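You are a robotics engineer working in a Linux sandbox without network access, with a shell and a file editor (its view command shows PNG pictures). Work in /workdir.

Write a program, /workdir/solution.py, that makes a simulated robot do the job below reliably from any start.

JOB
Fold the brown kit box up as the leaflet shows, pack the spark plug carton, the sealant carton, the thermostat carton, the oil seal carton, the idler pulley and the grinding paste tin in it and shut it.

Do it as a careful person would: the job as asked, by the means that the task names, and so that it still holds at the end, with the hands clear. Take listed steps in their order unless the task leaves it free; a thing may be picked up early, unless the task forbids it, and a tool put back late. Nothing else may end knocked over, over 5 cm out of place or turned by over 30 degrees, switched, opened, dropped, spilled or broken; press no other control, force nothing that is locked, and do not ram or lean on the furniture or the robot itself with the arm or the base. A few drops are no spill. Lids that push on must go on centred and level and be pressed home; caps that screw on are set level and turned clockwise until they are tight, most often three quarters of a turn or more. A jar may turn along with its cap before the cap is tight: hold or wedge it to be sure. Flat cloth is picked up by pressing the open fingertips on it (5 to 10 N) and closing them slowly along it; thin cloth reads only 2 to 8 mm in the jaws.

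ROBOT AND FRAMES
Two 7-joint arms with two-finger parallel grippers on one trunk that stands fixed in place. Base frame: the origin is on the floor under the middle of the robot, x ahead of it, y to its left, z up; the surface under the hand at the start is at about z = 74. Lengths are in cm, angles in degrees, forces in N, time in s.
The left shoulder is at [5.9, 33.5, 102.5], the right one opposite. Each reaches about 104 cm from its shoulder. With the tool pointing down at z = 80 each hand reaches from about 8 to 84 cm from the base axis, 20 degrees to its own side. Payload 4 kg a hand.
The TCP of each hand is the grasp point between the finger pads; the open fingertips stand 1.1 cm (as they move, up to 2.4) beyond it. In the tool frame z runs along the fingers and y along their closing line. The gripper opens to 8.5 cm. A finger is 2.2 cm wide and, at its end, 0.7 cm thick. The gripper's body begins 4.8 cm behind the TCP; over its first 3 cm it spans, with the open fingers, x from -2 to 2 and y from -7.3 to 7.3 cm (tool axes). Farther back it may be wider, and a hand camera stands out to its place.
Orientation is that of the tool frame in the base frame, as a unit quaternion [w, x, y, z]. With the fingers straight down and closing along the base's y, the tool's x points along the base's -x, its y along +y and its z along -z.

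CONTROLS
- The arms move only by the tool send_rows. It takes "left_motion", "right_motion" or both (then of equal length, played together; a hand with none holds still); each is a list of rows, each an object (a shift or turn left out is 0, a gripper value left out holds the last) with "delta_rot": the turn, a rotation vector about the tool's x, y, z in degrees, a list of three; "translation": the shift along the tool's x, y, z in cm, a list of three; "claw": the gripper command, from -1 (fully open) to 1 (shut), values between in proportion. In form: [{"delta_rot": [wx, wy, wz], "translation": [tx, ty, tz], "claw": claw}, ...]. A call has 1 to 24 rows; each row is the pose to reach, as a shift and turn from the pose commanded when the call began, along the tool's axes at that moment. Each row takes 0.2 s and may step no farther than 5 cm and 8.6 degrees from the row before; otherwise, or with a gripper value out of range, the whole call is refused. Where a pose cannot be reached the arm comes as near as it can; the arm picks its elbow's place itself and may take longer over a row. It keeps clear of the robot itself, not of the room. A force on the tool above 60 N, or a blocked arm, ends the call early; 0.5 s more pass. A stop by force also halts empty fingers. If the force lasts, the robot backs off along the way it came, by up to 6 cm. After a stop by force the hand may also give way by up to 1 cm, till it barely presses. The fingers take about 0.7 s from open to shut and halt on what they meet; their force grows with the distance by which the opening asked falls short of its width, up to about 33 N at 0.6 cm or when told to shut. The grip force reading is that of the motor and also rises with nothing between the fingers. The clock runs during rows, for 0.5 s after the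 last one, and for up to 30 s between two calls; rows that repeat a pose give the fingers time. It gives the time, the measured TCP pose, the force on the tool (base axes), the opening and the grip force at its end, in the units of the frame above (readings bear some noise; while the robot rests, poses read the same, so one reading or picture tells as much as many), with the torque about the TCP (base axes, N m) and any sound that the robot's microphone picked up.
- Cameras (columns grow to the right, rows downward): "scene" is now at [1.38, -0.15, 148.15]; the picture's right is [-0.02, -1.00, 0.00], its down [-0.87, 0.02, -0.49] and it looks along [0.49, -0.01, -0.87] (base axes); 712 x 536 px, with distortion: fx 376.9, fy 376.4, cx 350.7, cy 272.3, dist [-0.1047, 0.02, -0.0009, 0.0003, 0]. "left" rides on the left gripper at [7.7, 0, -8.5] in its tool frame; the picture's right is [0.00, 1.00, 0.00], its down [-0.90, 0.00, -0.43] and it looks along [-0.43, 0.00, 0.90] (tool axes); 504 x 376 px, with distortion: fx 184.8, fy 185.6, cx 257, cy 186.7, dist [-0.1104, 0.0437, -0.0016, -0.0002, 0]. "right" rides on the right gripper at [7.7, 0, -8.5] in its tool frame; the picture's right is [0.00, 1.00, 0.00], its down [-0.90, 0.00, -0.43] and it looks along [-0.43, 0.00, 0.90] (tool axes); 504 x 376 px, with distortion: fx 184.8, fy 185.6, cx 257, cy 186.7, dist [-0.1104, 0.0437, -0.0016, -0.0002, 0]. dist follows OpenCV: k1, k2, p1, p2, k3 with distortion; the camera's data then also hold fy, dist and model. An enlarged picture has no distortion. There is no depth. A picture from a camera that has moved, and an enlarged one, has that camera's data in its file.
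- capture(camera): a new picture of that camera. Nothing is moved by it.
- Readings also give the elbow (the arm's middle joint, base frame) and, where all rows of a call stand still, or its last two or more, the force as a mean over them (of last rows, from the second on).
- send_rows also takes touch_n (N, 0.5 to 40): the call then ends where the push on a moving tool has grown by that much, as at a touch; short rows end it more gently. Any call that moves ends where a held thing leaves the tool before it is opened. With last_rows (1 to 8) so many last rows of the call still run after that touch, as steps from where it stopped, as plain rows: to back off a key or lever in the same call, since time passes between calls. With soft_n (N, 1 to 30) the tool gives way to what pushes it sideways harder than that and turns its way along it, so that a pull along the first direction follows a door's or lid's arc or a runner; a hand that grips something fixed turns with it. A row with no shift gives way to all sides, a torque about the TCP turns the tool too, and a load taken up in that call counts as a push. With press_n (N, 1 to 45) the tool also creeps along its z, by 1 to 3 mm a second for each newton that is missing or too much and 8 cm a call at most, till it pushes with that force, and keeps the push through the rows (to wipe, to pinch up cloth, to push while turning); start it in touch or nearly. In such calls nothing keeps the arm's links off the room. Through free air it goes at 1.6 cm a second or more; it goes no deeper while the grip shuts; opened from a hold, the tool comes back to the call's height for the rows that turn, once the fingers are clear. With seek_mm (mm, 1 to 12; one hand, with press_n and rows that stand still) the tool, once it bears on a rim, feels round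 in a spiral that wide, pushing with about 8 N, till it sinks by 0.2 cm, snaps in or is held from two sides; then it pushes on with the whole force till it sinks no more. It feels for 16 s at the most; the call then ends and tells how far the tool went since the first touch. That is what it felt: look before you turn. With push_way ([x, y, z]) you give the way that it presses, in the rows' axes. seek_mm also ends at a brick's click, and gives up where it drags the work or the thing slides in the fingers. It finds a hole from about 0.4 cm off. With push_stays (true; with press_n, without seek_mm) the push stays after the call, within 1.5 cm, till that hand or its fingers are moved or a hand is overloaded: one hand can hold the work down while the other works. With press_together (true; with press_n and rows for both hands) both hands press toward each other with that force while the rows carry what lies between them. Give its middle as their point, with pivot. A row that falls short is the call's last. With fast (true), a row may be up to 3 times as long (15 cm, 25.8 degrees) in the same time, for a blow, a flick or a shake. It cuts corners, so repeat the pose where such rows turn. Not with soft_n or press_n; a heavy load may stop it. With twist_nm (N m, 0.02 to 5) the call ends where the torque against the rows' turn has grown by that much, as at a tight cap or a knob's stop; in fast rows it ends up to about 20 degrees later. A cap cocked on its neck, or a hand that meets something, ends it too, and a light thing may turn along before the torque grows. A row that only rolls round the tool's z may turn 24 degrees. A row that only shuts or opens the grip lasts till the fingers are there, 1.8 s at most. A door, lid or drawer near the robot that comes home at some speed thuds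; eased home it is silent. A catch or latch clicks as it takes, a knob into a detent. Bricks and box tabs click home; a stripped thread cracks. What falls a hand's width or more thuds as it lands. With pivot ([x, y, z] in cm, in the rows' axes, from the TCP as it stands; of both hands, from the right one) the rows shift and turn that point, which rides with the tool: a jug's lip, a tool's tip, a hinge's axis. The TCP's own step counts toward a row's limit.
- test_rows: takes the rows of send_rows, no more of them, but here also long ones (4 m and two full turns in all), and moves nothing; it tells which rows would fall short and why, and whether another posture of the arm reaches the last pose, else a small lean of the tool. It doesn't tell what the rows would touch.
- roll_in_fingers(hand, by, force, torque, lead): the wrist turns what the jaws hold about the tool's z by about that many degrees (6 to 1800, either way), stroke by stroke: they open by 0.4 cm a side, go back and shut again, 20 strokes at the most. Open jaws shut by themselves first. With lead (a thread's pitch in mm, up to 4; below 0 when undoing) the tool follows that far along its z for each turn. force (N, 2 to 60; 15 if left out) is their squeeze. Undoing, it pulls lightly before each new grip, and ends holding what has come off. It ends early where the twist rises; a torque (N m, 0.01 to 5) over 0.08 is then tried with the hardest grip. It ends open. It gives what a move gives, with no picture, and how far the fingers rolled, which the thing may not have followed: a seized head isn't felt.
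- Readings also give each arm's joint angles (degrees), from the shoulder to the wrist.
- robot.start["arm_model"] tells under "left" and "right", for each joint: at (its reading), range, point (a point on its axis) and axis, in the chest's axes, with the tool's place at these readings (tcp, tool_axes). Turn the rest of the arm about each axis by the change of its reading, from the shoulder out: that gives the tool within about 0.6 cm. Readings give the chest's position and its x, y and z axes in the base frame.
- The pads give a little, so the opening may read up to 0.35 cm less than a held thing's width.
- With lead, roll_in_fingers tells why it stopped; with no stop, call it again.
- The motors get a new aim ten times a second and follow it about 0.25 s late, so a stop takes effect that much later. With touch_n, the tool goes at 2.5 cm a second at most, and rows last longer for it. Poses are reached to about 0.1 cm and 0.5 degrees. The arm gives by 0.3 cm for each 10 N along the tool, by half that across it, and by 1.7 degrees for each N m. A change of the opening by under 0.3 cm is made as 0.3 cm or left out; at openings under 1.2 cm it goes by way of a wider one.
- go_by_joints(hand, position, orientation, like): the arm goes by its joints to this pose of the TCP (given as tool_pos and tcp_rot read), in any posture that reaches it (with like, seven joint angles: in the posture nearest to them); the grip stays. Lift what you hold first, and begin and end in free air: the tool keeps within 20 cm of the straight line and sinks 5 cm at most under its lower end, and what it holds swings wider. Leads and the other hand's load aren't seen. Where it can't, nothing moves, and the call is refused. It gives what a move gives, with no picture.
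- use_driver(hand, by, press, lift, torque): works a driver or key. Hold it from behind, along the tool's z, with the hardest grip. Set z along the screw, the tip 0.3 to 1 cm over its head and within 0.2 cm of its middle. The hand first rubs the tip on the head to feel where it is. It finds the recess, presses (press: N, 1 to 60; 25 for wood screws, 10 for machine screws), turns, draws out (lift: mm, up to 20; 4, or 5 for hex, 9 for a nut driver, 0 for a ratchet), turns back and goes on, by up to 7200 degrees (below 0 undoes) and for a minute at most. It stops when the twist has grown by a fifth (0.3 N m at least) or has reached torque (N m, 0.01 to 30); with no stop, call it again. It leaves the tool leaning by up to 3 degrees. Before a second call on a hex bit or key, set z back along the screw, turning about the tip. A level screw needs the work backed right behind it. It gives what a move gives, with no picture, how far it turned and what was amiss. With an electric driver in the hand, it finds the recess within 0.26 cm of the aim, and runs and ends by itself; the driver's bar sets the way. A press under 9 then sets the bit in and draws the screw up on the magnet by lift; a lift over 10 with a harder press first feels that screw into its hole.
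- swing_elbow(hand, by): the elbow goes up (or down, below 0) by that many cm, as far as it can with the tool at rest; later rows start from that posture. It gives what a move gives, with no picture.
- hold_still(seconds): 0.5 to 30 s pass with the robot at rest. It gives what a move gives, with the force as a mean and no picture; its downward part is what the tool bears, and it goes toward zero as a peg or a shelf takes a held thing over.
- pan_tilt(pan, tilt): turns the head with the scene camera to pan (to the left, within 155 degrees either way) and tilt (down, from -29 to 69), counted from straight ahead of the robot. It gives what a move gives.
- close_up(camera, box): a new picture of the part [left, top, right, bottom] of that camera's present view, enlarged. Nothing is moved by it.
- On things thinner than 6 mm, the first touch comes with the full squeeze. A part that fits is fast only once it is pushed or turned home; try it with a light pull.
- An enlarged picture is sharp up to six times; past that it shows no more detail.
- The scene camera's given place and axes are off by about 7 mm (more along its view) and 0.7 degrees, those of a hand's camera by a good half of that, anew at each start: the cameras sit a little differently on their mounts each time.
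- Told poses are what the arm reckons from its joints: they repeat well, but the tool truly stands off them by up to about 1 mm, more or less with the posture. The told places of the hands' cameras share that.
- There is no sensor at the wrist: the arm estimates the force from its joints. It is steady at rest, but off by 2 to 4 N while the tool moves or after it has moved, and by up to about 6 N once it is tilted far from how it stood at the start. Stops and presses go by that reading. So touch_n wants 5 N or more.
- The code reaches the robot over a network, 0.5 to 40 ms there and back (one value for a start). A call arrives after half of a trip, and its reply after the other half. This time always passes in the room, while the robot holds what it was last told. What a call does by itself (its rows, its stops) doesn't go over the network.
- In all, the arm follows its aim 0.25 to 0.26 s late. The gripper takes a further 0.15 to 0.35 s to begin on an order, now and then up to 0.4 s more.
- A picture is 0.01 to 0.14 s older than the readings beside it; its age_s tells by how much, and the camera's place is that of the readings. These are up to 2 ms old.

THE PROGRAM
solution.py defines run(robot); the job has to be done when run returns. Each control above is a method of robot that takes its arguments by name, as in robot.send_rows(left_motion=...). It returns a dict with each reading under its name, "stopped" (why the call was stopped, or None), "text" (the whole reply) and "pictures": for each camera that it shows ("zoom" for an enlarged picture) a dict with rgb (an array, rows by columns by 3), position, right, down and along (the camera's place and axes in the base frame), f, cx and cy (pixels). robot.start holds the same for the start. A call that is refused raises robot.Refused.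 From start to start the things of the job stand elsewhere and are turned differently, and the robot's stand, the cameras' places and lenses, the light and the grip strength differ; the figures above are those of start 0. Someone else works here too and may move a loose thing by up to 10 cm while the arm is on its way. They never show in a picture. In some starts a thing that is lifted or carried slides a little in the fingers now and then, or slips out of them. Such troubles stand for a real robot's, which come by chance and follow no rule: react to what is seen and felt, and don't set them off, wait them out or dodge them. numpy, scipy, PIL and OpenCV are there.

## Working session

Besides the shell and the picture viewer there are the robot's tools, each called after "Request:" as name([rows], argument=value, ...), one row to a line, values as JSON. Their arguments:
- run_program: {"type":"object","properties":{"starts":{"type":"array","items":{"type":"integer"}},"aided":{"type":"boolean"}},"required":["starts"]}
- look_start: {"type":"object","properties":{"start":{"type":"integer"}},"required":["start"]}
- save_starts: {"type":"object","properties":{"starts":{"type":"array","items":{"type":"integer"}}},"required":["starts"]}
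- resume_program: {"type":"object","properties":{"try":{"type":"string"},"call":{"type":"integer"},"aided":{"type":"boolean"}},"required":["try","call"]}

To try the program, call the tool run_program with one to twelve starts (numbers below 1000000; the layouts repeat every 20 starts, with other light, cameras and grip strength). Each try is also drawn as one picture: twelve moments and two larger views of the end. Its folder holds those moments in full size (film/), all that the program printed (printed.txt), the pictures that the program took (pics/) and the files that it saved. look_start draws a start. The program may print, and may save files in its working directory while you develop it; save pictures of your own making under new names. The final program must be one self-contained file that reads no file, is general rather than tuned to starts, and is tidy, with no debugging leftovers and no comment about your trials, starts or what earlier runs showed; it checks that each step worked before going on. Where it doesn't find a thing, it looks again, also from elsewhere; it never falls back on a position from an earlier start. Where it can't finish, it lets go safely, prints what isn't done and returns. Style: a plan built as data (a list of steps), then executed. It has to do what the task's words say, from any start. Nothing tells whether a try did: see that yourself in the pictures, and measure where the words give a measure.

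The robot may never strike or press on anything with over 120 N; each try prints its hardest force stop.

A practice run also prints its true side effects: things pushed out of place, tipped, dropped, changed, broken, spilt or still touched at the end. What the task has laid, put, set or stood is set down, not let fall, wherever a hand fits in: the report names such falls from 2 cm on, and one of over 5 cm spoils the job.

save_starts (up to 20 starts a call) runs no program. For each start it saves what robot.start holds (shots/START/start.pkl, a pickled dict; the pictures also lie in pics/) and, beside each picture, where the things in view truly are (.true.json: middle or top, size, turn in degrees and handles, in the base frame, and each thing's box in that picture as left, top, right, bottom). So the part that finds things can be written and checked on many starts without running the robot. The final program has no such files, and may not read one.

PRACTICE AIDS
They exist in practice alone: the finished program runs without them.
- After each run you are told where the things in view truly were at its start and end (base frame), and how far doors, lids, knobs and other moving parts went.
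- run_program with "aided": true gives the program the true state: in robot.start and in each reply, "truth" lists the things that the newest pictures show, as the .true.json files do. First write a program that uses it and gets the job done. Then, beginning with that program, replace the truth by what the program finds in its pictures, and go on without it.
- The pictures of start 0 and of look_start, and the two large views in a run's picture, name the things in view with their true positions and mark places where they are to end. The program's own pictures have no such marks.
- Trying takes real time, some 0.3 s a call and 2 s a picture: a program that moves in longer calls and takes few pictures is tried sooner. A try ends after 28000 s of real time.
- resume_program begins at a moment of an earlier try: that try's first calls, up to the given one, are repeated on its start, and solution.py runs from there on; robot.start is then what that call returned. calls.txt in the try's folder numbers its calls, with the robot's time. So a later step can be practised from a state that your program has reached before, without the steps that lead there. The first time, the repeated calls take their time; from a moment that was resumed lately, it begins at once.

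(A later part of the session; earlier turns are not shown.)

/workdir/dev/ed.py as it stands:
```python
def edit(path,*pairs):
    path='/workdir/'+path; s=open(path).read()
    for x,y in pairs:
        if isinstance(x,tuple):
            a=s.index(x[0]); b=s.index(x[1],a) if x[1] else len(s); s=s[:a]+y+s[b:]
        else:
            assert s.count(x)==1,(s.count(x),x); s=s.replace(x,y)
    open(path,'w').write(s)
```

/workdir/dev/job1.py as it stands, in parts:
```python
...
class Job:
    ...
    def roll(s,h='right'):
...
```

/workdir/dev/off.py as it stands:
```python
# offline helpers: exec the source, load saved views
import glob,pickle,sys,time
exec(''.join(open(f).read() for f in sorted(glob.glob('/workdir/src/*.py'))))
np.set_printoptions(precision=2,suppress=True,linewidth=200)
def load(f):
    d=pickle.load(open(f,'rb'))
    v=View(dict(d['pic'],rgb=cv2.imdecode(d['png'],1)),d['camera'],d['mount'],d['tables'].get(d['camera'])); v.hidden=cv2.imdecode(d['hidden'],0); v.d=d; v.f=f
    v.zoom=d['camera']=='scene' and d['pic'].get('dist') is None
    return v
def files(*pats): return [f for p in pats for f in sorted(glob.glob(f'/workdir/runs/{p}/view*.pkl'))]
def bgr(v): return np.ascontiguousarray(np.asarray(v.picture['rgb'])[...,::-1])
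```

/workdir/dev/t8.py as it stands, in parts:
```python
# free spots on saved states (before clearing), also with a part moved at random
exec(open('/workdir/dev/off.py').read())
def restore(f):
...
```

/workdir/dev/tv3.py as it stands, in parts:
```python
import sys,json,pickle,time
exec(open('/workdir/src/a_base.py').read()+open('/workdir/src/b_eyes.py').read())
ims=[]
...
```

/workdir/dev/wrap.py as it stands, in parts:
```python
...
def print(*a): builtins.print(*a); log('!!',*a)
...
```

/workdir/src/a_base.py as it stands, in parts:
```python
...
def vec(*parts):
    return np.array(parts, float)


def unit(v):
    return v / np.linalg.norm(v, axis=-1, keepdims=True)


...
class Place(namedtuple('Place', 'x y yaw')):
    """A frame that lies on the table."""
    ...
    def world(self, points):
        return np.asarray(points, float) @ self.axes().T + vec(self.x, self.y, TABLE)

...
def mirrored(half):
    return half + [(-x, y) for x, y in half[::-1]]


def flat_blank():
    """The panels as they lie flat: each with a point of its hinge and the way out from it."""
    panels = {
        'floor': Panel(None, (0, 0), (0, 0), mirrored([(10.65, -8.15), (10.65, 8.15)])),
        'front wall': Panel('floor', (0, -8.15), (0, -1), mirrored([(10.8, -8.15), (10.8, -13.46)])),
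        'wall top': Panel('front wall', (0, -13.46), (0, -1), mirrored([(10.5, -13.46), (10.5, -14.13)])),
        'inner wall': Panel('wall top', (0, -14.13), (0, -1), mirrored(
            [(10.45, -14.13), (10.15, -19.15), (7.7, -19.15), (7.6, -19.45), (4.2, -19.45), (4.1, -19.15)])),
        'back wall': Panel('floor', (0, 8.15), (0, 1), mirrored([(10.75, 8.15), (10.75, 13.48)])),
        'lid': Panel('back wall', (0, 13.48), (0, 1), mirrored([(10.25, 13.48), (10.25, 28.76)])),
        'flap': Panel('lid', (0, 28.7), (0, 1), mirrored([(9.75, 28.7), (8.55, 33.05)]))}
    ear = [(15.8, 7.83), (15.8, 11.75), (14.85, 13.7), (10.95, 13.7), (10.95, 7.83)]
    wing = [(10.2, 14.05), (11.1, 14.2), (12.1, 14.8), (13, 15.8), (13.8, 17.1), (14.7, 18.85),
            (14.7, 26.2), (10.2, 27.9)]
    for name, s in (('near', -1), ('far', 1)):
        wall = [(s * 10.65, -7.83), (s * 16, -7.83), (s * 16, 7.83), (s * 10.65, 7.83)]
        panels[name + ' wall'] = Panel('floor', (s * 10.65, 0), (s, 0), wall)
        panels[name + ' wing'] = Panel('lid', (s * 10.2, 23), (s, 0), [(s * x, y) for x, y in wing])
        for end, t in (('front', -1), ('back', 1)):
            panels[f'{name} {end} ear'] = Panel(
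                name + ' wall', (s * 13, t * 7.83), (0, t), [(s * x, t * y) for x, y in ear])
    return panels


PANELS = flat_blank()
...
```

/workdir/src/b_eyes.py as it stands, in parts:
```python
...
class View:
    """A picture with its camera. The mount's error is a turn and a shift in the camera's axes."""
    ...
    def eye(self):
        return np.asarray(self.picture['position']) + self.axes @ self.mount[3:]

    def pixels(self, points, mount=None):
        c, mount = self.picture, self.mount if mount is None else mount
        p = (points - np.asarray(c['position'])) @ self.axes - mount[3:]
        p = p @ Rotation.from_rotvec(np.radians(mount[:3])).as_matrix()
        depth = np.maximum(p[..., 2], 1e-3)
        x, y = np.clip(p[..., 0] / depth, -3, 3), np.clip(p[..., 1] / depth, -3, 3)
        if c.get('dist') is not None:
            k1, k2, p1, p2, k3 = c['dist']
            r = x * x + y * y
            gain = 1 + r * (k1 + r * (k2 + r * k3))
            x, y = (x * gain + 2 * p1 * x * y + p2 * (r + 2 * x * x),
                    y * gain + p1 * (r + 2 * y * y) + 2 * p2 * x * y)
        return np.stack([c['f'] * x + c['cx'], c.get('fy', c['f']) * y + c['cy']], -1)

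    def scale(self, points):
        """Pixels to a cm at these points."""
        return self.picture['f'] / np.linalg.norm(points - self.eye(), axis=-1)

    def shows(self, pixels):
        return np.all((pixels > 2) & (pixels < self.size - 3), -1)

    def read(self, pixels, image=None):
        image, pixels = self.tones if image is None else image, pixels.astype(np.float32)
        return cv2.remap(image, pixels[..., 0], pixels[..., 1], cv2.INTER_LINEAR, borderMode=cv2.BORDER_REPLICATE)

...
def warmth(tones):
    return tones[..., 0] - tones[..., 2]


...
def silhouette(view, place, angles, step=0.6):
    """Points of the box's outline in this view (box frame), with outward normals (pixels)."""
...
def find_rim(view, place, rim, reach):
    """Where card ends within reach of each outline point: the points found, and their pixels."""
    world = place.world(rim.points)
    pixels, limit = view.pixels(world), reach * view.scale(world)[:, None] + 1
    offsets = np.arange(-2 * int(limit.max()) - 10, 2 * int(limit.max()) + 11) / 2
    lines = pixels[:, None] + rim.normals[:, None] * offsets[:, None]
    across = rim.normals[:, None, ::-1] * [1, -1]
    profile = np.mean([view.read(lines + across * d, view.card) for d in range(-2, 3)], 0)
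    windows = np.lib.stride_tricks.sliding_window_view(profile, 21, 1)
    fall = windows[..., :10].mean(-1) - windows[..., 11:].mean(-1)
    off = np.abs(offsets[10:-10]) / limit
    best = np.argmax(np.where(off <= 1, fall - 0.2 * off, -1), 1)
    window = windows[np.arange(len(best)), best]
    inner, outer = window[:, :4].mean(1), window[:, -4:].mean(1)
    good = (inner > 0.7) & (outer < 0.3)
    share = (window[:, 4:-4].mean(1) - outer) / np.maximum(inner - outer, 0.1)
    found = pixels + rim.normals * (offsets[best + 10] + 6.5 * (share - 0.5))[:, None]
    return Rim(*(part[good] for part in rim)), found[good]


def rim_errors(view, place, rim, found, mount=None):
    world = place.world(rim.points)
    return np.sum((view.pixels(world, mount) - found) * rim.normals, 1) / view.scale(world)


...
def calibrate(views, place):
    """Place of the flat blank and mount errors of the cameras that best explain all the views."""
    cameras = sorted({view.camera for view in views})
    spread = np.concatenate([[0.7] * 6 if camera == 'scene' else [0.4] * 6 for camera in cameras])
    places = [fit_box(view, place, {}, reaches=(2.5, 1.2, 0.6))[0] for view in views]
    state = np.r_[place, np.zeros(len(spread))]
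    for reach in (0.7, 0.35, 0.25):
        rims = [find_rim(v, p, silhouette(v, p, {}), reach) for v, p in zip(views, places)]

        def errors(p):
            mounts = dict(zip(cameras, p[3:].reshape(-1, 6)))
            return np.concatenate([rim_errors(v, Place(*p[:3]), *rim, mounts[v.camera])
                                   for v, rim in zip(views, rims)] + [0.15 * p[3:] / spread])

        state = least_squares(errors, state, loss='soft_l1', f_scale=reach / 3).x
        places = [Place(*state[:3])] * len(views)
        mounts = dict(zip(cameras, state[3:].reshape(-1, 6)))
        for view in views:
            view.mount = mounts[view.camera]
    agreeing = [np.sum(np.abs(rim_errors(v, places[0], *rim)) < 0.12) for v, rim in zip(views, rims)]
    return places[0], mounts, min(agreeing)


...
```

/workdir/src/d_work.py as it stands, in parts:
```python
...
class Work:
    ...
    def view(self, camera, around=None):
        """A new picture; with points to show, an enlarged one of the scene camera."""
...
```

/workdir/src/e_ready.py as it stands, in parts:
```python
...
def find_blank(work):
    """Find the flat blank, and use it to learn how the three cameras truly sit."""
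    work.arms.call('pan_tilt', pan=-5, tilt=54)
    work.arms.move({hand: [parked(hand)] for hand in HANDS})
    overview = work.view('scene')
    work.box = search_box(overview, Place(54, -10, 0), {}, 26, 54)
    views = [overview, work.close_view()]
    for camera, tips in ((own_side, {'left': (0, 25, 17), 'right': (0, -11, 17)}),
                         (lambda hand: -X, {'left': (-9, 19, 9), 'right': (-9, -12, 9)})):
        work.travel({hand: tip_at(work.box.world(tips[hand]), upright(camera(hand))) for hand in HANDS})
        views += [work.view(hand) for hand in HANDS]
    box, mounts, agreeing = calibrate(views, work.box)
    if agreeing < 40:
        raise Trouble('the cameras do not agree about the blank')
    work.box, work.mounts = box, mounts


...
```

View /tmp/a.png

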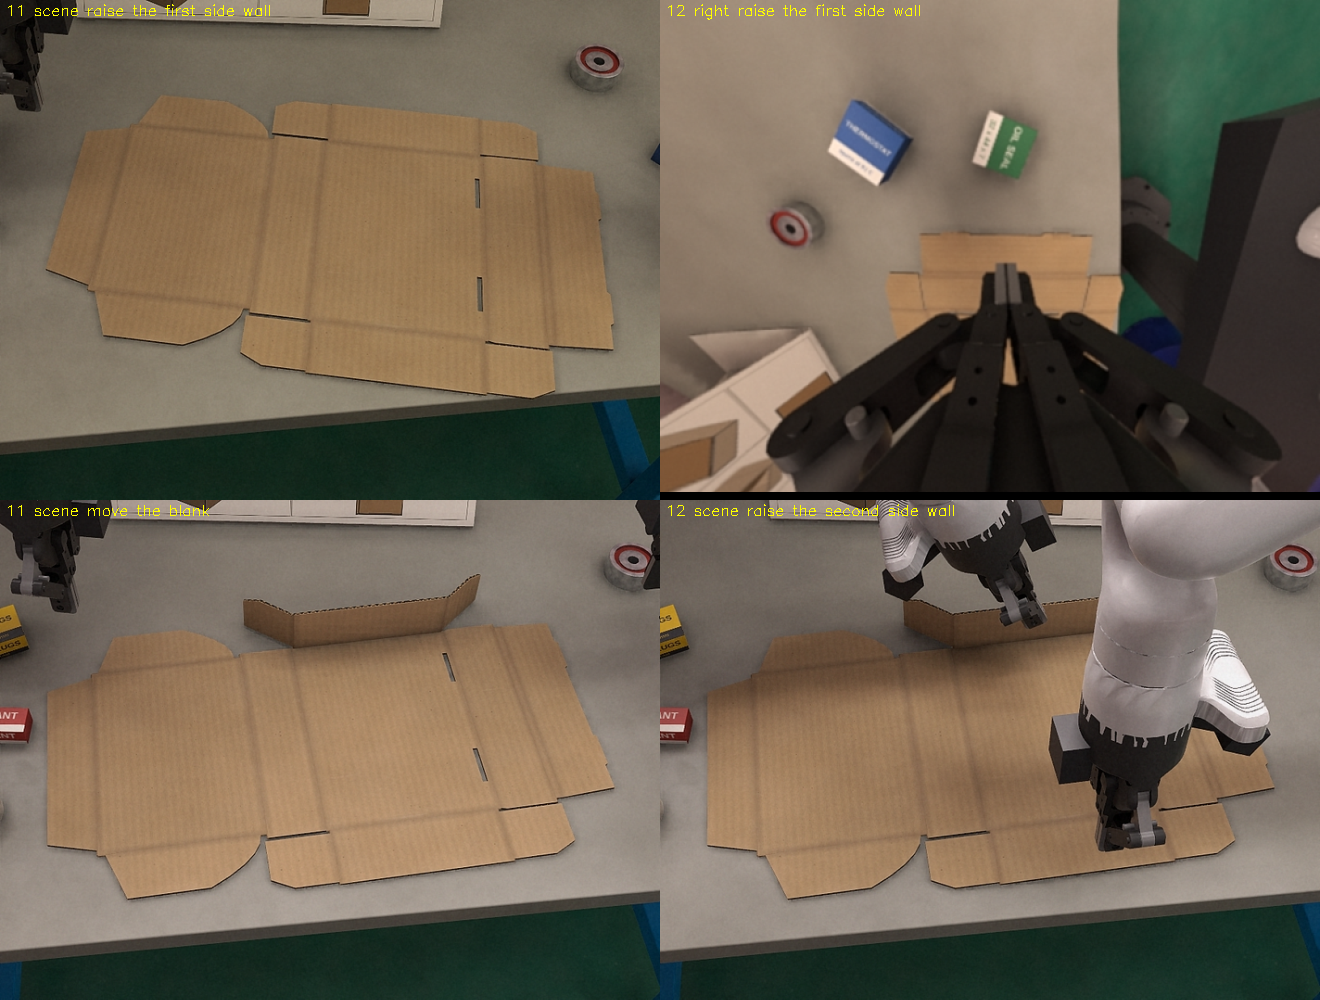

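```bash
cd /workdir; cat > dev/t9.py <<'EOF'
# joint fit of outline offsets, pixel offsets and edge bias over the calibration views of many runs
exec(open('/workdir/dev/off.py').read())
import warnings; warnings.simplefilter('ignore')
keys={}; runs=[]
def edge_key(p,n):
    o=np.array(PANELS[n].outline); a_,b_=o,np.roll(o,-1,0)
    t=np.clip(np.sum((p[:2]-a_)*(b_-a_),1)/np.sum((b_-a_)**2,1),0,1); k=np.argmin(np.linalg.norm(a_+t[:,None]*(b_-a_)-p[:2],axis=1))
    m=(a_[k]+b_[k])/2; return (str(n).replace('near ','').replace('far ',''),round(abs(m[0]),2),round(m[1],2))
for d in sorted(glob.glob('/workdir/runs/06[57]_*')):
    vs=[load(f) for f in files(d.split('/')[-1])[:6]]
    for v in vs: v.mount=np.zeros(6)
    b,m,a=calibrate(vs,Place(*vs[1].d['box'])); cams=list(m); st=np.r_[b,*m.values()]
    rims=[find_rim(v,b,silhouette(v,b,{}),0.35) for v in vs]
    def err(p): 
        M=dict(zip(cams,p[3:].reshape(-1,6))); return np.concatenate([rim_errors(v,Place(*p[:3]),*r,M[v.camera]) for v,r in zip(vs,rims)])
    e=err(st); J=np.array([(err(st+1e-3*np.eye(21)[i])-e)/1e-3 for i in range(21)]).T
    G=[];K=[]
    for i,(v,(r,f)) in enumerate(zip(vs,rims)):
        w=b.world(r.points); s=v.scale(w); t=min(i,2)
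        g=np.zeros((len(s),14)); g[:,2*t:2*t+2]=r.normals/s[:,None]; g[:,6+t]=1/s
        g[:,9]=np.sum((v.pixels(w+0.01*Z)-v.pixels(w))*r.normals,1)/s/0.01
        c=np.array([v.picture['cx'],v.picture['cy']]); g[:,10+(t==2)]=np.sum((v.pixels(w)-c)*r.normals,1)/s/100
        g[:,12]=g[:,9]*(r.points[:,2]>0.1)
        G.append(g)
        for p,n,wi,nn,si in zip(r.points,r.names,w,r.normals,s):
            k=keys.setdefault(edge_key(p,n),len(keys)); A=np.array([(v.pixels(wi+0.01*ax)-v.pixels(wi))@nn/si/0.01 for ax in (X,Y)]); K.append((k,np.linalg.norm(A)))
    runs.append((e,J,np.concatenate(G),K,st,np.concatenate([[0.7]*6 if c=='scene' else [0.4]*6 for c in cams]),vs[1].d['tbox'],cams,np.concatenate([[i]*len(r[1]) for i,r in enumerate(rims)])))
pickle.dump((keys,runs),open('/tmp/b.pkl','wb'))
EOF
python3 dev/t9.py; cat > /tmp/t.py <<'EOF'
import pickle,numpy as np,sys
np.set_printoptions(precision=2,suppress=True,linewidth=200)
keys,runs=pickle.load(open('/tmp/b.pkl','rb')); nk=len(keys)
def solve(use,outline=True):
    ng=14+nk; W=[np.ones(len(r[0])) for r in runs]
    for it in range(5):
        H=np.diag(np.r_[np.where(np.isin(np.arange(14),use),1e-2,1e9),np.full(nk,1/0.3**2 if outline else 1e9)]); g=np.zeros(ng); keep=[]
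        for (e,J,G,K,st,sp,tb,cams,vi),w in zip(runs,W):
            E=np.zeros((len(e),nk)); E[np.arange(len(e)),[k for k,_ in K]]=[a for _,a in K]; G=np.c_[G,E]; w=w/0.15**2
            P=np.diag(np.r_[0,0,0,1/sp**2]); A=J.T@(w[:,None]*J)+P; B=J.T@(w[:,None]*G); c=J.T@(w*e)+P@st
            Ai=np.linalg.inv(A); H+=G.T@(w[:,None]*G)-B.T@Ai@B; g+=G.T@(w*e)-B.T@Ai@c; keep.append((Ai,B,c,G))
        x=-np.linalg.solve(H,g); out=[]; res=[]
        for i,((e,J,_,K,st,sp,tb,cams,vi),(Ai,B,c,G)) in enumerate(zip(runs,keep)):
            d=-Ai@(c+B@x); r=e+J@d+G@x; W[i]=1/(1+(r/0.1)**2); out.append(np.r_[(st+d)[:3]-tb,(st+d)[3:]]); res.append([np.median(np.abs(r[vi==k])) for k in range(6)])
    out=np.array(out); print('use',use,'G',x[:14]); print(' res',np.mean(res,0).round(3),cams); print(' mean',out.mean(0)); print(' std ',out.std(0))
    return x
solve([],False); solve([0,1,2,3,4,5],False); solve([]); solve([0,1,2,3,4,5,6,7,8]); x=solve(list(range(13)))
for k,i in keys.items(): print(k,round(x[14+i],2),end='; ')
EOF
python3 /tmp/t.py
```

```text
use [] G [-0. -0.  0.  0. -0. -0. -0.  0. -0.  0.  0.  0. -0. -0.]
 res [0.06 0.04 0.04 0.04 0.05 0.04] ['left', 'right', 'scene']
 mean [ 0.1   0.18  0.31 -0.39  0.35 -0.25 -0.07 -0.09  0.08 -0.3  -0.02 -0.38 -0.03  0.23 -0.12  0.32 -0.26 -0.14  0.22  0.83  0.61]
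 std  [0.09 0.11 0.3  0.27 0.2  0.26 0.27 0.23 0.44 0.27 0.21 0.29 0.24 0.29 0.53 0.44 0.48 0.43 0.69 0.5  0.72]
use [0, 1, 2, 3, 4, 5] G [ 0.44 -0.26  1.97  0.45 -0.35 -2.24 -0.    0.   -0.    0.    0.   -0.   -0.   -0.  ]
 res [0.04 0.03 0.04 0.04 0.04 0.05] ['left', 'right', 'scene']
 mean [ 0.04  0.15  0.19 -0.2   0.23 -0.11 -0.07 -0.3   0.11 -0.1  -0.1  -0.28  0.02 -0.04 -0.11  0.37 -0.14 -0.02  0.22  0.93  0.58]
 std  [0.08 0.1  0.32 0.26 0.2  0.28 0.27 0.24 0.45 0.26 0.2  0.29 0.26 0.29 0.53 0.43 0.48 0.43 0.72 0.5  0.72]
use [] G [-0. -0.  0.  0. -0. -0. -0.  0. -0. -0. -0. -0. -0. -0.]
 res [0.06 0.04 0.03 0.03 0.03 0.02] ['left', 'right', 'scene']
 mean [-0.    0.09 -0.02 -0.14  0.04  0.02  0.11  0.02  0.04 -0.2   0.   -0.04  0.03  0.09 -0.09 -0.21  0.01  0.08 -0.11  0.02  0.21]
 std  [0.08 0.07 0.27 0.27 0.21 0.27 0.28 0.25 0.45 0.34 0.22 0.27 0.23 0.31 0.53 0.45 0.39 0.43 0.39 0.42 0.72]
use [0, 1, 2, 3, 4, 5, 6, 7, 8] G [-0.55 -0.67 -0.56 -0.46 -0.45 -0.54 -0.34 -0.23 -0.43 -0.    0.    0.   -0.   -0.  ]
 res [0.03 0.01 0.03 0.03 0.02 0.02] ['left', 'right', 'scene']
 mean [ 0.01  0.03 -0.04 -0.02 -0.03  0.06  0.1  -0.02  0.02 -0.02 -0.01  0.   -0.05  0.07 -0.13 -0.15 -0.02  0.1  -0.13  0.01  0.05]
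 std  [0.08 0.07 0.27 0.27 0.21 0.27 0.28 0.25 0.44 0.34 0.22 0.27 0.23 0.31 0.52 0.43 0.38 0.43 0.41 0.45 0.72]
use [0, 1, 2, 3, 4, 5, 6, 7, 8, 9, 10, 11, 12] G [-0.55 -0.73 -0.58 -0.62 -0.44 -0.56 -0.34 -0.25 -0.43 -0.05  0.17  0.07 -0.02 -0.  ]
 res [0.03 0.02 0.03 0.03 0.02 0.02] ['left', 'right', 'scene']
 mean [ 0.01  0.03 -0.04 -0.03 -0.02  0.06  0.09 -0.05  0.07 -0.03 -0.02 -0.   -0.05  0.04 -0.08 -0.16 -0.02  0.09 -0.13  0.02 -0.01]
 std  [0.08 0.07 0.27 0.27 0.21 0.27 0.28 0.25 0.44 0.34 0.22 0.27 0.23 0.31 0.52 0.43 0.39 0.43 0.41 0.45 0.72]
('inner wall', np.float64(10.3), np.float64(-16.64)) -0.01; ('inner wall', np.float64(8.93), np.float64(-19.15)) 0.17; ('inner wall', np.float64(5.9), np.float64(-19.45)) 0.15; ('inner wall', np.float64(0.0), np.float64(-19.15)) 0.2; ('lid', np.float64(10.25), np.float64(21.12)) 0.07; ('lid', np.float64(0.0), np.float64(28.76)) 0.19; ('flap', np.float64(9.15), np.float64(30.88)) 0.11; ('flap', np.float64(0.0), np.float64(33.05)) 0.29; ('wall', np.float64(16.0), np.float64(0.0)) 0.03; ('wing', np.float64(12.55), np.float64(15.3)) -0.1; ('wing', np.float64(13.4), np.float64(16.45)) -0.06; ('wing', np.float64(14.25), np.float64(17.98)) -0.04; ('wing', np.float64(14.7), np.float64(22.52)) 0.06; ('wing', np.float64(12.45), np.float64(27.05)) 0.27; ('front ear', np.float64(15.8), np.float64(-9.79)) 0.04; ('front ear', np.float64(15.32), np.float64(-12.72)) 0.04; ('front ear', np.float64(12.9), np.float64(-13.7)) 0.17; ('back ear', np.float64(15.8), np.float64(9.79)) 0.04; ('back ear', np.float64(15.32), np.float64(12.72)) 0.06; ('back ear', np.float64(12.9), np.float64(13.7)) 0.16; ('wing', np.float64(11.6), np.float64(14.5)) -0.09; ('front wall', np.float64(0.0), np.float64(-13.46)) 0.3; ('wall top', np.float64(10.5), np.float64(-13.8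)) -0.01; ('inner wall', np.float64(7.65), np.float64(-19.3)) 0.09; ('wall top', np.float64(0.0), np.float64(-14.13)) 0.08; ('inner wall', np.float64(4.15), np.float64(-19.3)) 0.12; ('wall', np.float64(13.32), np.float64(-7.83)) 0.06; 
```

```bash
cd /workdir; cat > /tmp/e.py <<'EOF'
exec(open('/workdir/dev/ed.py').read())
edit('src/a_base.py',
("[(10.45, -14.13), (10.15, -19.15), (7.7, -19.15), (7.6, -19.45), (4.2, -19.45), (4.1, -19.15)]","[(10.45, -14.13), (10.15, -19.33), (7.8, -19.33), (7.7, -19.6), (4.1, -19.6), (4.0, -19.33)]"),
("mirrored([(9.75, 28.7), (8.55, 33.05)])","mirrored([(9.85, 28.7), (8.6, 33.33)])"),
("ear = [(15.8, 7.83), (15.8, 11.75), (14.85, 13.7), (10.95, 13.7), (10.95, 7.83)]","ear = [(15.84, 7.83), (15.84, 11.8), (14.82, 13.86), (10.95, 13.86), (10.95, 7.83)]"),
("""(11.1, 14.2), (12.1, 14.8), (13, 15.8), (13.8, 17.1), (14.7, 18.85),
            (14.7, 26.2), (10.2, 27.9)]""","""(11.1, 14.3), (12.05, 14.88), (12.93, 15.85), (13.75, 17.13), (14.75, 19),
            (14.75, 26.45), (10.2, 28.2)]"""),
("(s * 16, -7.83), (s * 16, 7.83)","(s * 16.03, -7.83), (s * 16.03, 7.83)"),
("    return v / np.linalg.norm(v, axis=-1, keepdims=True)","    return v / np.maximum(np.linalg.norm(v, axis=-1, keepdims=True), 1e-12)"))
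edit('src/b_eyes.py',
("c.get('fy', c['f']) * y + c['cy']], -1)","c.get('fy', c['f']) * y + c['cy']], -1) - 0.5"),
("(offsets[best + 10] + 6.5 * (share - 0.5))","(offsets[best + 10] + 6.5 * (share - 0.5) + 0.35)"),
("""    agreeing = [np.sum(np.abs(rim_errors(v, places[0], *rim)) < 0.12) for v, rim in zip(views, rims)]
    return places[0], mounts, min(agreeing)""","""    agreement = [np.sum(np.abs(rim_errors(v, places[0], *rim)) < 0.15) / len(silhouette(v, places[0], {}).points)
                 for v, rim in zip(views, rims)]
    return places[0], mounts, min(agreement)"""),
('''best explain all the views."""''','''best explain all the views.

    Also gives the share of the outline that agrees in the worst view.
    """'''))
edit('src/e_ready.py',("box, mounts, agreeing = calibrate","box, mounts, agreement = calibrate"),("if agreeing < 40:","if agreement < 0.35:"))
EOF
python3 /tmp/e.py; cat > /tmp/t.py <<'EOF'
exec(open('/workdir/dev/off.py').read())
out=[]
for d in sorted(glob.glob('/workdir/runs/06[257]_*')):
    vs=[load(f) for f in files(d.split('/')[-1])[:6]]
    for v in vs: v.mount=np.zeros(6)
    b,m,a=calibrate(vs,Place(*vs[1].d['box']))
    ag=[np.sum(np.abs(rim_errors(v,b,*find_rim(v,b,silhouette(v,b,{}),0.25)))<0.15)/len(silhouette(v,b,{}).points) for v in vs]
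    out.append(np.r_[vec(*b)-vs[1].d['tbox'],*m.values()]); print(d[-3:],round(a,2),np.array(ag),out[-1][:3],end=' | ' if len(out)%2 else '\n')
print(np.mean(out,0),np.std(out,0),sep='\n')
EOF
python3 /tmp/t.py
```

```text
121 0.63 [0.92 0.98 0.65 0.64 0.92 0.89] [ 0.02  0.03 -0.19] | 122 0.7 [0.98 1.   0.9  0.97 0.7  1.  ] [-0.14 -0.02 -0.38]
123 0.86 [0.93 1.   0.86 0.9  0.92 1.  ] [ 0.01 -0.14 -0.77] | 124 0.93 [0.98 1.   0.97 0.99 0.95 0.93] [-0.03 -0.04 -0.66]
126 0.7 [0.95 0.99 0.83 0.7  0.94 0.99] [ 0.18 -0.04 -0.15] | 127 0.8 [0.9  0.99 0.8  0.99 0.95 1.  ] [ 0.09 -0.01  0.37]
128 0.92 [0.97 1.   0.93 0.96 0.99 0.92] [-0.05  0.06 -0.07] | 129 0.93 [0.96 0.99 0.99 0.96 0.93 1.  ] [-0.02 -0.04 -0.02]
130 0.94 [0.98 1.   0.95 0.94 0.96 0.99] [-0.11  0.01 -0.07] | 131 0.95 [0.98 0.99 0.98 0.94 0.96 0.99] [-0.04 -0.02 -0.59]
132 0.87 [0.98 0.99 0.87 0.91 0.92 0.92] [-0.07 -0.03 -0.  ] | 133 0.92 [0.98 1.   0.97 0.99 0.98 0.92] [0.14 0.06 0.39]
134 0.74 [0.85 0.91 0.74 0.76 0.93 0.99] [0.02 0.02 0.04] | 135 0.79 [0.95 0.91 0.8  0.85 0.94 0.99] [0.07 0.09 0.3 ]
136 0.96 [0.96 1.   0.99 0.97 0.98 1.  ] [ 0.05 -0.04 -0.22] | 137 0.84 [0.91 0.99 0.94 0.84 0.97 0.89] [0.17 0.07 0.13]
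138 0.92 [0.92 0.99 0.95 0.99 0.95 1.  ] [-0.01 -0.07  0.3 ] | 139 0.84 [0.89 0.99 0.84 0.87 0.91 1.  ] [-0.04 -0.03  0.2 ]
140 0.87 [0.98 0.99 0.97 0.98 1.   0.87] [-0.03 -0.08 -0.73] | 141 0.63 [0.92 1.   0.7  0.64 0.92 0.94] [ 0.06  0.12 -0.09]
142 0.52 [0.52 0.7  0.94 0.91 0.96 1.  ] [-0.1  -0.07 -0.27] | 143 0.8 [0.92 0.99 0.8  0.86 0.91 0.92] [0.01 0.14 0.1 ]
144 0.84 [0.97 1.   0.95 0.99 0.96 0.81] [-0.04  0.03 -0.11] | 145 0.83 [0.97 1.   0.95 0.82 0.96 0.94] [0.04 0.1  0.18]
146 0.81 [0.93 0.99 0.8  0.83 0.89 0.99] [ 0.1   0.04 -0.14] | 147 0.82 [0.93 1.   0.82 0.95 0.94 0.91] [0.14 0.12 0.48]
148 0.9 [0.97 1.   0.99 0.91 0.99 0.9 ] [-0.02  0.01 -0.17] | 149 0.95 [0.95 0.98 0.99 0.98 0.96 1.  ] [-0.02  0.07 -0.06]
150 0.88 [0.96 0.99 0.88 0.94 0.94 1.  ] [-0.02  0.16  0.14] | 151 0.93 [0.98 0.99 0.99 0.94 0.97 1.  ] [ 0.15  0.06 -0.13]
[ 0.02  0.02 -0.07 -0.06 -0.01  0.08  0.12 -0.07  0.02  0.02 -0.07  0.02 -0.04  0.07 -0.15 -0.2  -0.06  0.05 -0.13 -0.05  0.13]
[0.08 0.07 0.32 0.28 0.21 0.3  0.28 0.27 0.44 0.41 0.26 0.27 0.24 0.32 0.51 0.41 0.43 0.41 0.51 0.44 0.69]
```

```bash
cd /workdir; cat > /tmp/t.py <<'EOF'
exec(open('/workdir/dev/off.py').read())
rows=[]
for d,ks in (('067_start142',(0,1)),('067_start141',(2,3))):
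    vs=[load(f) for f in files(d)[:6]]
    for v in vs: v.mount=np.zeros(6)
    b,m,a=calibrate(vs,Place(*vs[1].d['box']))
    row=[]
    for k in ks:
        v=vs[k]; im=bgr(v); rim=silhouette(v,b,{}); r,f=find_rim(v,b,rim,0.25); e=rim_errors(v,b,r,f)
        for p in v.pixels(b.world(rim.points)): cv2.circle(im,tuple(p.round().astype(int).tolist()),1,(0,0,255),-1)
        for p,x in zip(v.pixels(b.world(r.points)),e): cv2.circle(im,tuple(p.round().astype(int).tolist()),1,(0,255,0) if abs(x)<.15 else (255,0,0),-1)
        row+=[cv2.resize(im,(500,380)),cv2.resize(cv2.cvtColor((np.clip(v.card+0.2,0,1.6)*150).astype(np.uint8),cv2.COLOR_GRAY2BGR),(500,380))]; print(v.table)
    rows.append(np.hstack(row))
cv2.imwrite('/tmp/a.png',np.vstack(rows))
EOF
python3 /tmp/t.py
```

```text
[5.42 5.05 4.78]
[5.42 5.05 4.78]
[4.95 4.88 4.79]
[5.07 5.02 4.94]
```

View /tmp/a.png

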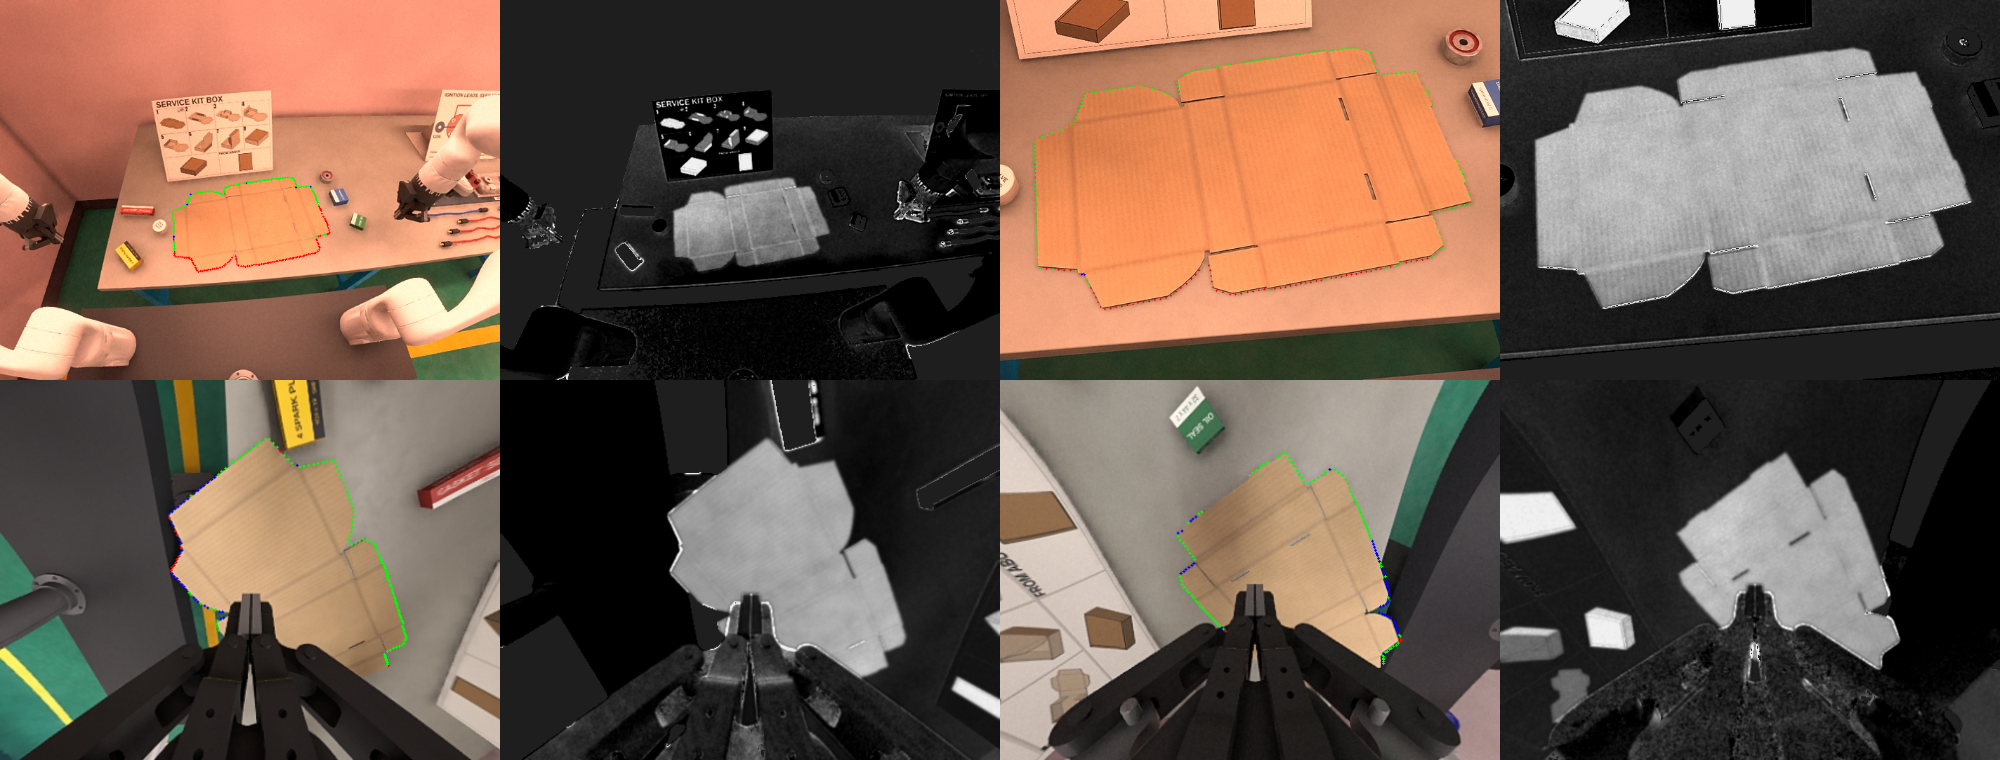

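Request:
save_starts(starts=[1000,1001,1002,1003,1004,1005,1006,1007,1008,1009,1010,1011,1012,1013,1014,1015,1016,1017,1018,1019])

```text
shots/1000: start.pkl, pics/000_scene.true.json, pics/000_right.true.json, pics/000_left.true.json
shots/1001: start.pkl, pics/000_scene.true.json, pics/000_right.true.json, pics/000_left.true.json
shots/1002: start.pkl, pics/000_scene.true.json, pics/000_right.true.json, pics/000_left.true.json
shots/1003: start.pkl, pics/000_scene.true.json, pics/000_right.true.json, pics/000_left.true.json
shots/1004: start.pkl, pics/000_scene.true.json, pics/000_right.true.json, pics/000_left.true.json
shots/1005: start.pkl, pics/000_scene.true.json, pics/000_right.true.json, pics/000_left.true.json
shots/1006: start.pkl, pics/000_scene.true.json, pics/000_right.true.json, pics/000_left.true.json
shots/1007: start.pkl, pics/000_scene.true.json, pics/000_right.true.json, pics/000_left.true.json
shots/1008: start.pkl, pics/000_scene.true.json, pics/000_right.true.json, pics/000_left.true.json
shots/1009: start.pkl, pics/000_scene.true.json, pics/000_right.true.json, pics/000_left.true.json
shots/1010: start.pkl, pics/000_scene.true.json, pics/000_right.true.json, pics/000_left.true.json
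shots/1011: start.pkl, pics/000_scene.true.json, pics/000_right.true.json, pics/000_left.true.json
shots/1012: start.pkl, pics/000_scene.true.json, pics/000_right.true.json, pics/000_left.true.json
shots/1013: start.pkl, pics/000_scene.true.json, pics/000_right.true.json, pics/000_left.true.json
shots/1014: start.pkl, pics/000_scene.true.json, pics/000_right.true.json, pics/000_left.true.json
shots/1015: start.pkl, pics/000_scene.true.json, pics/000_right.true.json, pics/000_left.true.json
shots/1016: start.pkl, pics/000_scene.true.json, pics/000_right.true.json, pics/000_left.true.json
shots/1017: start.pkl, pics/000_scene.true.json, pics/000_right.true.json, pics/000_left.true.json
shots/1018: start.pkl, pics/000_scene.true.json, pics/000_right.true.json, pics/000_left.true.json
shots/1019: start.pkl, pics/000_scene.true.json, pics/000_right.true.json, pics/000_left.true.json
```

Request:
save_starts(starts=[1020,1021,1022,1023,1024,1025,1026,1027,1028,1029,1030,1031,1032,1033,1034,1035,1036,1037,1038,1039])

```text
shots/1020: start.pkl, pics/000_scene.true.json, pics/000_right.true.json, pics/000_left.true.json
shots/1021: start.pkl, pics/000_scene.true.json, pics/000_right.true.json, pics/000_left.true.json
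shots/1022: start.pkl, pics/000_scene.true.json, pics/000_right.true.json, pics/000_left.true.json
shots/1023: start.pkl, pics/000_scene.true.json, pics/000_right.true.json, pics/000_left.true.json
shots/1024: start.pkl, pics/000_scene.true.json, pics/000_right.true.json, pics/000_left.true.json
shots/1025: start.pkl, pics/000_scene.true.json, pics/000_right.true.json, pics/000_left.true.json
shots/1026: start.pkl, pics/000_scene.true.json, pics/000_right.true.json, pics/000_left.true.json
shots/1027: start.pkl, pics/000_scene.true.json, pics/000_right.true.json, pics/000_left.true.json
shots/1028: start.pkl, pics/000_scene.true.json, pics/000_right.true.json, pics/000_left.true.json
shots/1029: start.pkl, pics/000_scene.true.json, pics/000_right.true.json, pics/000_left.true.json
shots/1030: start.pkl, pics/000_scene.true.json, pics/000_right.true.json, pics/000_left.true.json
shots/1031: start.pkl, pics/000_scene.true.json, pics/000_right.true.json, pics/000_left.true.json
shots/1032: start.pkl, pics/000_scene.true.json, pics/000_right.true.json, pics/000_left.true.json
shots/1033: start.pkl, pics/000_scene.true.json, pics/000_right.true.json, pics/000_left.true.json
shots/1034: start.pkl, pics/000_scene.true.json, pics/000_right.true.json, pics/000_left.true.json
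shots/1035: start.pkl, pics/000_scene.true.json, pics/000_right.true.json, pics/000_left.true.json
shots/1036: start.pkl, pics/000_scene.true.json, pics/000_right.true.json, pics/000_left.true.json
shots/1037: start.pkl, pics/000_scene.true.json, pics/000_right.true.json, pics/000_left.true.json
shots/1038: start.pkl, pics/000_scene.true.json, pics/000_right.true.json, pics/000_left.true.json
shots/1039: start.pkl, pics/000_scene.true.json, pics/000_right.true.json, pics/000_left.true.json
```

Request:
save_starts(starts=[1040,1041,1042,1043,1044,1045,1046,1047,1048,1049,1050,1051,1052,1053,1054,1055,1056,1057,1058,1059])

```text
shots/1040: start.pkl, pics/000_scene.true.json, pics/000_right.true.json, pics/000_left.true.json
shots/1041: start.pkl, pics/000_scene.true.json, pics/000_right.true.json, pics/000_left.true.json
shots/1042: start.pkl, pics/000_scene.true.json, pics/000_right.true.json, pics/000_left.true.json
shots/1043: start.pkl, pics/000_scene.true.json, pics/000_right.true.json, pics/000_left.true.json
shots/1044: start.pkl, pics/000_scene.true.json, pics/000_right.true.json, pics/000_left.true.json
shots/1045: start.pkl, pics/000_scene.true.json, pics/000_right.true.json, pics/000_left.true.json
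shots/1046: start.pkl, pics/000_scene.true.json, pics/000_right.true.json, pics/000_left.true.json
shots/1047: start.pkl, pics/000_scene.true.json, pics/000_right.true.json, pics/000_left.true.json
shots/1048: start.pkl, pics/000_scene.true.json, pics/000_right.true.json, pics/000_left.true.json
shots/1049: start.pkl, pics/000_scene.true.json, pics/000_right.true.json, pics/000_left.true.json
shots/1050: start.pkl, pics/000_scene.true.json, pics/000_right.true.json, pics/000_left.true.json
shots/1051: start.pkl, pics/000_scene.true.json, pics/000_right.true.json, pics/000_left.true.json
shots/1052: start.pkl, pics/000_scene.true.json, pics/000_right.true.json, pics/000_left.true.json
shots/1053: start.pkl, pics/000_scene.true.json, pics/000_right.true.json, pics/000_left.true.json
shots/1054: start.pkl, pics/000_scene.true.json, pics/000_right.true.json, pics/000_left.true.json
shots/1055: start.pkl, pics/000_scene.true.json, pics/000_right.true.json, pics/000_left.true.json
shots/1056: start.pkl, pics/000_scene.true.json, pics/000_right.true.json, pics/000_left.true.json
shots/1057: start.pkl, pics/000_scene.true.json, pics/000_right.true.json, pics/000_left.true.json
shots/1058: start.pkl, pics/000_scene.true.json, pics/000_right.true.json, pics/000_left.true.json
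shots/1059: start.pkl, pics/000_scene.true.json, pics/000_right.true.json, pics/000_left.true.json
```

Request:
save_starts(starts=[1060,1061,1062,1063,1064,1065,1066,1067,1068,1069,1070,1071,1072,1073,1074,1075,1076,1077,1078,1079])

```text
shots/1060: start.pkl, pics/000_scene.true.json, pics/000_right.true.json, pics/000_left.true.json
shots/1061: start.pkl, pics/000_scene.true.json, pics/000_right.true.json, pics/000_left.true.json
shots/1062: start.pkl, pics/000_scene.true.json, pics/000_right.true.json, pics/000_left.true.json
shots/1063: start.pkl, pics/000_scene.true.json, pics/000_right.true.json, pics/000_left.true.json
shots/1064: start.pkl, pics/000_scene.true.json, pics/000_right.true.json, pics/000_left.true.json
shots/1065: start.pkl, pics/000_scene.true.json, pics/000_right.true.json, pics/000_left.true.json
shots/1066: start.pkl, pics/000_scene.true.json, pics/000_right.true.json, pics/000_left.true.json
shots/1067: start.pkl, pics/000_scene.true.json, pics/000_right.true.json, pics/000_left.true.json
shots/1068: start.pkl, pics/000_scene.true.json, pics/000_right.true.json, pics/000_left.true.json
shots/1069: start.pkl, pics/000_scene.true.json, pics/000_right.true.json, pics/000_left.true.json
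shots/1070: start.pkl, pics/000_scene.true.json, pics/000_right.true.json, pics/000_left.true.json
shots/1071: start.pkl, pics/000_scene.true.json, pics/000_right.true.json, pics/000_left.true.json
shots/1072: start.pkl, pics/000_scene.true.json, pics/000_right.true.json, pics/000_left.true.json
shots/1073: start.pkl, pics/000_scene.true.json, pics/000_right.true.json, pics/000_left.true.json
shots/1074: start.pkl, pics/000_scene.true.json, pics/000_right.true.json, pics/000_left.true.json
shots/1075: start.pkl, pics/000_scene.true.json, pics/000_right.true.json, pics/000_left.true.json
shots/1076: start.pkl, pics/000_scene.true.json, pics/000_right.true.json, pics/000_left.true.json
shots/1077: start.pkl, pics/000_scene.true.json, pics/000_right.true.json, pics/000_left.true.json
shots/1078: start.pkl, pics/000_scene.true.json, pics/000_right.true.json, pics/000_left.true.json
shots/1079: start.pkl, pics/000_scene.true.json, pics/000_right.true.json, pics/000_left.true.json
```

Request:
save_starts(starts=[1080,1081,1082,1083,1084,1085,1086,1087,1088,1089,1090,1091,1092,1093,1094,1095,1096,1097,1098,1099])

```text
shots/1080: start.pkl, pics/000_scene.true.json, pics/000_right.true.json, pics/000_left.true.json
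shots/1081: start.pkl, pics/000_scene.true.json, pics/000_right.true.json, pics/000_left.true.json
shots/1082: start.pkl, pics/000_scene.true.json, pics/000_right.true.json, pics/000_left.true.json
shots/1083: start.pkl, pics/000_scene.true.json, pics/000_right.true.json, pics/000_left.true.json
shots/1084: start.pkl, pics/000_scene.true.json, pics/000_right.true.json, pics/000_left.true.json
shots/1085: start.pkl, pics/000_scene.true.json, pics/000_right.true.json, pics/000_left.true.json
shots/1086: start.pkl, pics/000_scene.true.json, pics/000_right.true.json, pics/000_left.true.json
shots/1087: start.pkl, pics/000_scene.true.json, pics/000_right.true.json, pics/000_left.true.json
shots/1088: start.pkl, pics/000_scene.true.json, pics/000_right.true.json, pics/000_left.true.json
shots/1089: start.pkl, pics/000_scene.true.json, pics/000_right.true.json, pics/000_left.true.json
shots/1090: start.pkl, pics/000_scene.true.json, pics/000_right.true.json, pics/000_left.true.json
shots/1091: start.pkl, pics/000_scene.true.json, pics/000_right.true.json, pics/000_left.true.json
shots/1092: start.pkl, pics/000_scene.true.json, pics/000_right.true.json, pics/000_left.true.json
shots/1093: start.pkl, pics/000_scene.true.json, pics/000_right.true.json, pics/000_left.true.json
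shots/1094: start.pkl, pics/000_scene.true.json, pics/000_right.true.json, pics/000_left.true.json
shots/1095: start.pkl, pics/000_scene.true.json, pics/000_right.true.json, pics/000_left.true.json
shots/1096: start.pkl, pics/000_scene.true.json, pics/000_right.true.json, pics/000_left.true.json
shots/1097: start.pkl, pics/000_scene.true.json, pics/000_right.true.json, pics/000_left.true.json
shots/1098: start.pkl, pics/000_scene.true.json, pics/000_right.true.json, pics/000_left.true.json
shots/1099: start.pkl, pics/000_scene.true.json, pics/000_right.true.json, pics/000_left.true.json
```

```bash
cd /workdir; cat > dev/t10.py <<'EOF'
# light statistics over saved starts
exec(open('/workdir/dev/off.py').read())
import json,warnings; warnings.simplefilter('ignore')
rows=[];ims=[]
for d in sorted(glob.glob('/workdir/shots/*'),key=lambda d:int(d.split('/')[-1])):
    n=int(d.split('/')[-1]); s=pickle.load(open(d+'/start.pkl','rb')); T={t['name']:t for t in json.load(open(d+'/pics/000_scene.true.json'))['things']}
    if 'brown kit box' not in T: continue
    b=Place(*T['brown kit box']['centre'][:2],T['brown kit box']['yaw']); row=[n]
    for c in ('scene','left','right'):
        v=View(s['pictures'][c],c,np.zeros(6))
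        p=b.world(np.array([(x,y,0.3) for x in range(-9,10) for y in range(-17,28)])); px=v.pixels(p); ok=v.shows(px)
        t=v.read(px[None])[0][ok]; t=t[t[:,1]>4.3]; t=t[warmth(t)>warmth(v.table)+0.12]
        card=np.median(t,0) if len(t)>30 else np.full(3,np.nan)
        row+=[*(np.exp(v.table)-6),*(np.exp(card)-6),warmth(card)-warmth(v.table),card[1]-(card[0]+card[2])/2, v.table[1]-(v.table[0]+v.table[2])/2]
    rows.append(row)
rows=np.array(rows); np.save('/tmp/light.npy',rows)
for i,c in enumerate(('scene','left','right')):
    r=rows[:,1+9*i:10+9*i]; print(c,'table rgb, card rgb, warm, green card, green table'); 
    for q in (0,3,50,97,100): print('  ',q,np.nanpercentile(r,q,axis=0))
    k=np.argsort(-np.nan_to_num(r[:,3]))[:6]; print('   brightest',[(int(rows[j,0]),r[j,:6].round().astype(int).tolist(),round(r[j,6],2)) for j in k])
    k=np.argsort(np.nan_to_num(r[:,1]))[:4]; print('   darkest',[(int(rows[j,0]),r[j,:6].round().astype(int).tolist()) for j in k])
EOF
python3 dev/t10.py
```

```text
scene table rgb, card rgb, warm, green card, green table
   0 [111.58 107.58  97.04 145.37 110.19  79.97   0.32  -0.    -0.03]
   3 [125.32 117.7  108.6  154.23 120.62  89.11   0.33   0.    -0.02]
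   50 [150.23 139.65 128.79 181.93 147.32 109.82   0.35   0.03   0.01]
   97 [180.42 168.16 156.91 221.14 178.61 139.04   0.37   0.06   0.03]
   100 [193.11 179.45 169.   240.01 195.2  146.71   0.38   0.06   0.04]
   brightest [(19, [191, 179, 165, 240, 195, 147], np.float64(0.34)), (1005, [193, 179, 163, 240, 190, 142], np.float64(0.34)), (1007, [185, 179, 169, 226, 188, 146], np.float64(0.33)), (1075, [167, 159, 157, 221, 180, 146], np.float64(0.34)), (1018, [174, 164, 154, 221, 178, 137], np.float64(0.35)), (1090, [188, 170, 147, 220, 172, 122], np.float64(0.33))]
   darkest [(1042, [112, 108, 100, 151, 126, 93]), (1011, [125, 113, 97, 152, 116, 80]), (0, [118, 114, 111, 145, 120, 94]), (1064, [129, 117, 110, 156, 122, 92])]
left table rgb, card rgb, warm, green card, green table
   0 [112.28 101.29  91.6  146.31 115.3   82.17   0.31  -0.01  -0.02]
   3 [127.44 119.56 108.27 157.04 120.82  89.71   0.32   0.01  -0.02]
   50 [149.04 139.99 129.72 188.56 151.29 113.2    0.35   0.03   0.01]
   97 [194.61 176.32 161.6  236.03 187.09 143.18   0.36   0.06   0.03]
   100 [206.53 191.68 177.25 246.58 199.4  158.06   0.37   0.07   0.04]
   brightest [(1077, [204, 180, 157, 247, 189, 134], np.float64(0.33)), (1086, [194, 186, 177, 238, 199, 158], np.float64(0.31)), (1025, [197, 180, 170, 238, 187, 146], np.float64(0.33)), (11, [207, 192, 176, 236, 189, 141], np.float64(0.35)), (19, [181, 166, 152, 236, 187, 140], np.float64(0.33)), (1015, [173, 160, 150, 236, 186, 143], np.float64(0.34))]
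   darkest [(1003, [112, 101, 92, 154, 120, 87]), (1072, [123, 112, 101, 148, 116, 84]), (1010, [124, 118, 107, 160, 130, 96]), (1021, [128, 119, 109, 193, 155, 116])]
right table rgb, card rgb, warm, green card, green table
   0 [100.    94.39  90.   140.4  110.4   80.93   0.27  -0.    -0.03]
   3 [119.11 107.05  95.73 150.73 116.65  84.31   0.32   0.    -0.02]
   50 [148.91 139.03 127.49 181.01 146.9  110.4    0.35   0.03   0.01]
   97 [189.46 177.73 164.82 232.98 187.06 143.89   0.37   0.06   0.03]
   100 [206.76 187.   172.8  254.47 211.22 156.93   0.37   0.07   0.04]
   brightest [(19, [207, 187, 169, 254, 211, 157], np.float64(0.27)), (1077, [205, 182, 165, 253, 198, 148], np.float64(0.31)), (1086, [191, 174, 164, 239, 190, 150], np.float64(0.31)), (1014, [189, 180, 168, 238, 194, 148], np.float64(0.34)), (12, [178, 167, 154, 229, 185, 139], np.float64(0.34)), (1055, [161, 149, 138, 220, 176, 133], np.float64(0.34))]
   darkest [(1039, [100, 94, 90, 140, 113, 87]), (3, [107, 102, 97, 148, 122, 93]), (1003, [114, 104, 94, 160, 126, 90]), (1071, [118, 104, 94, 152, 114, 82])]
```

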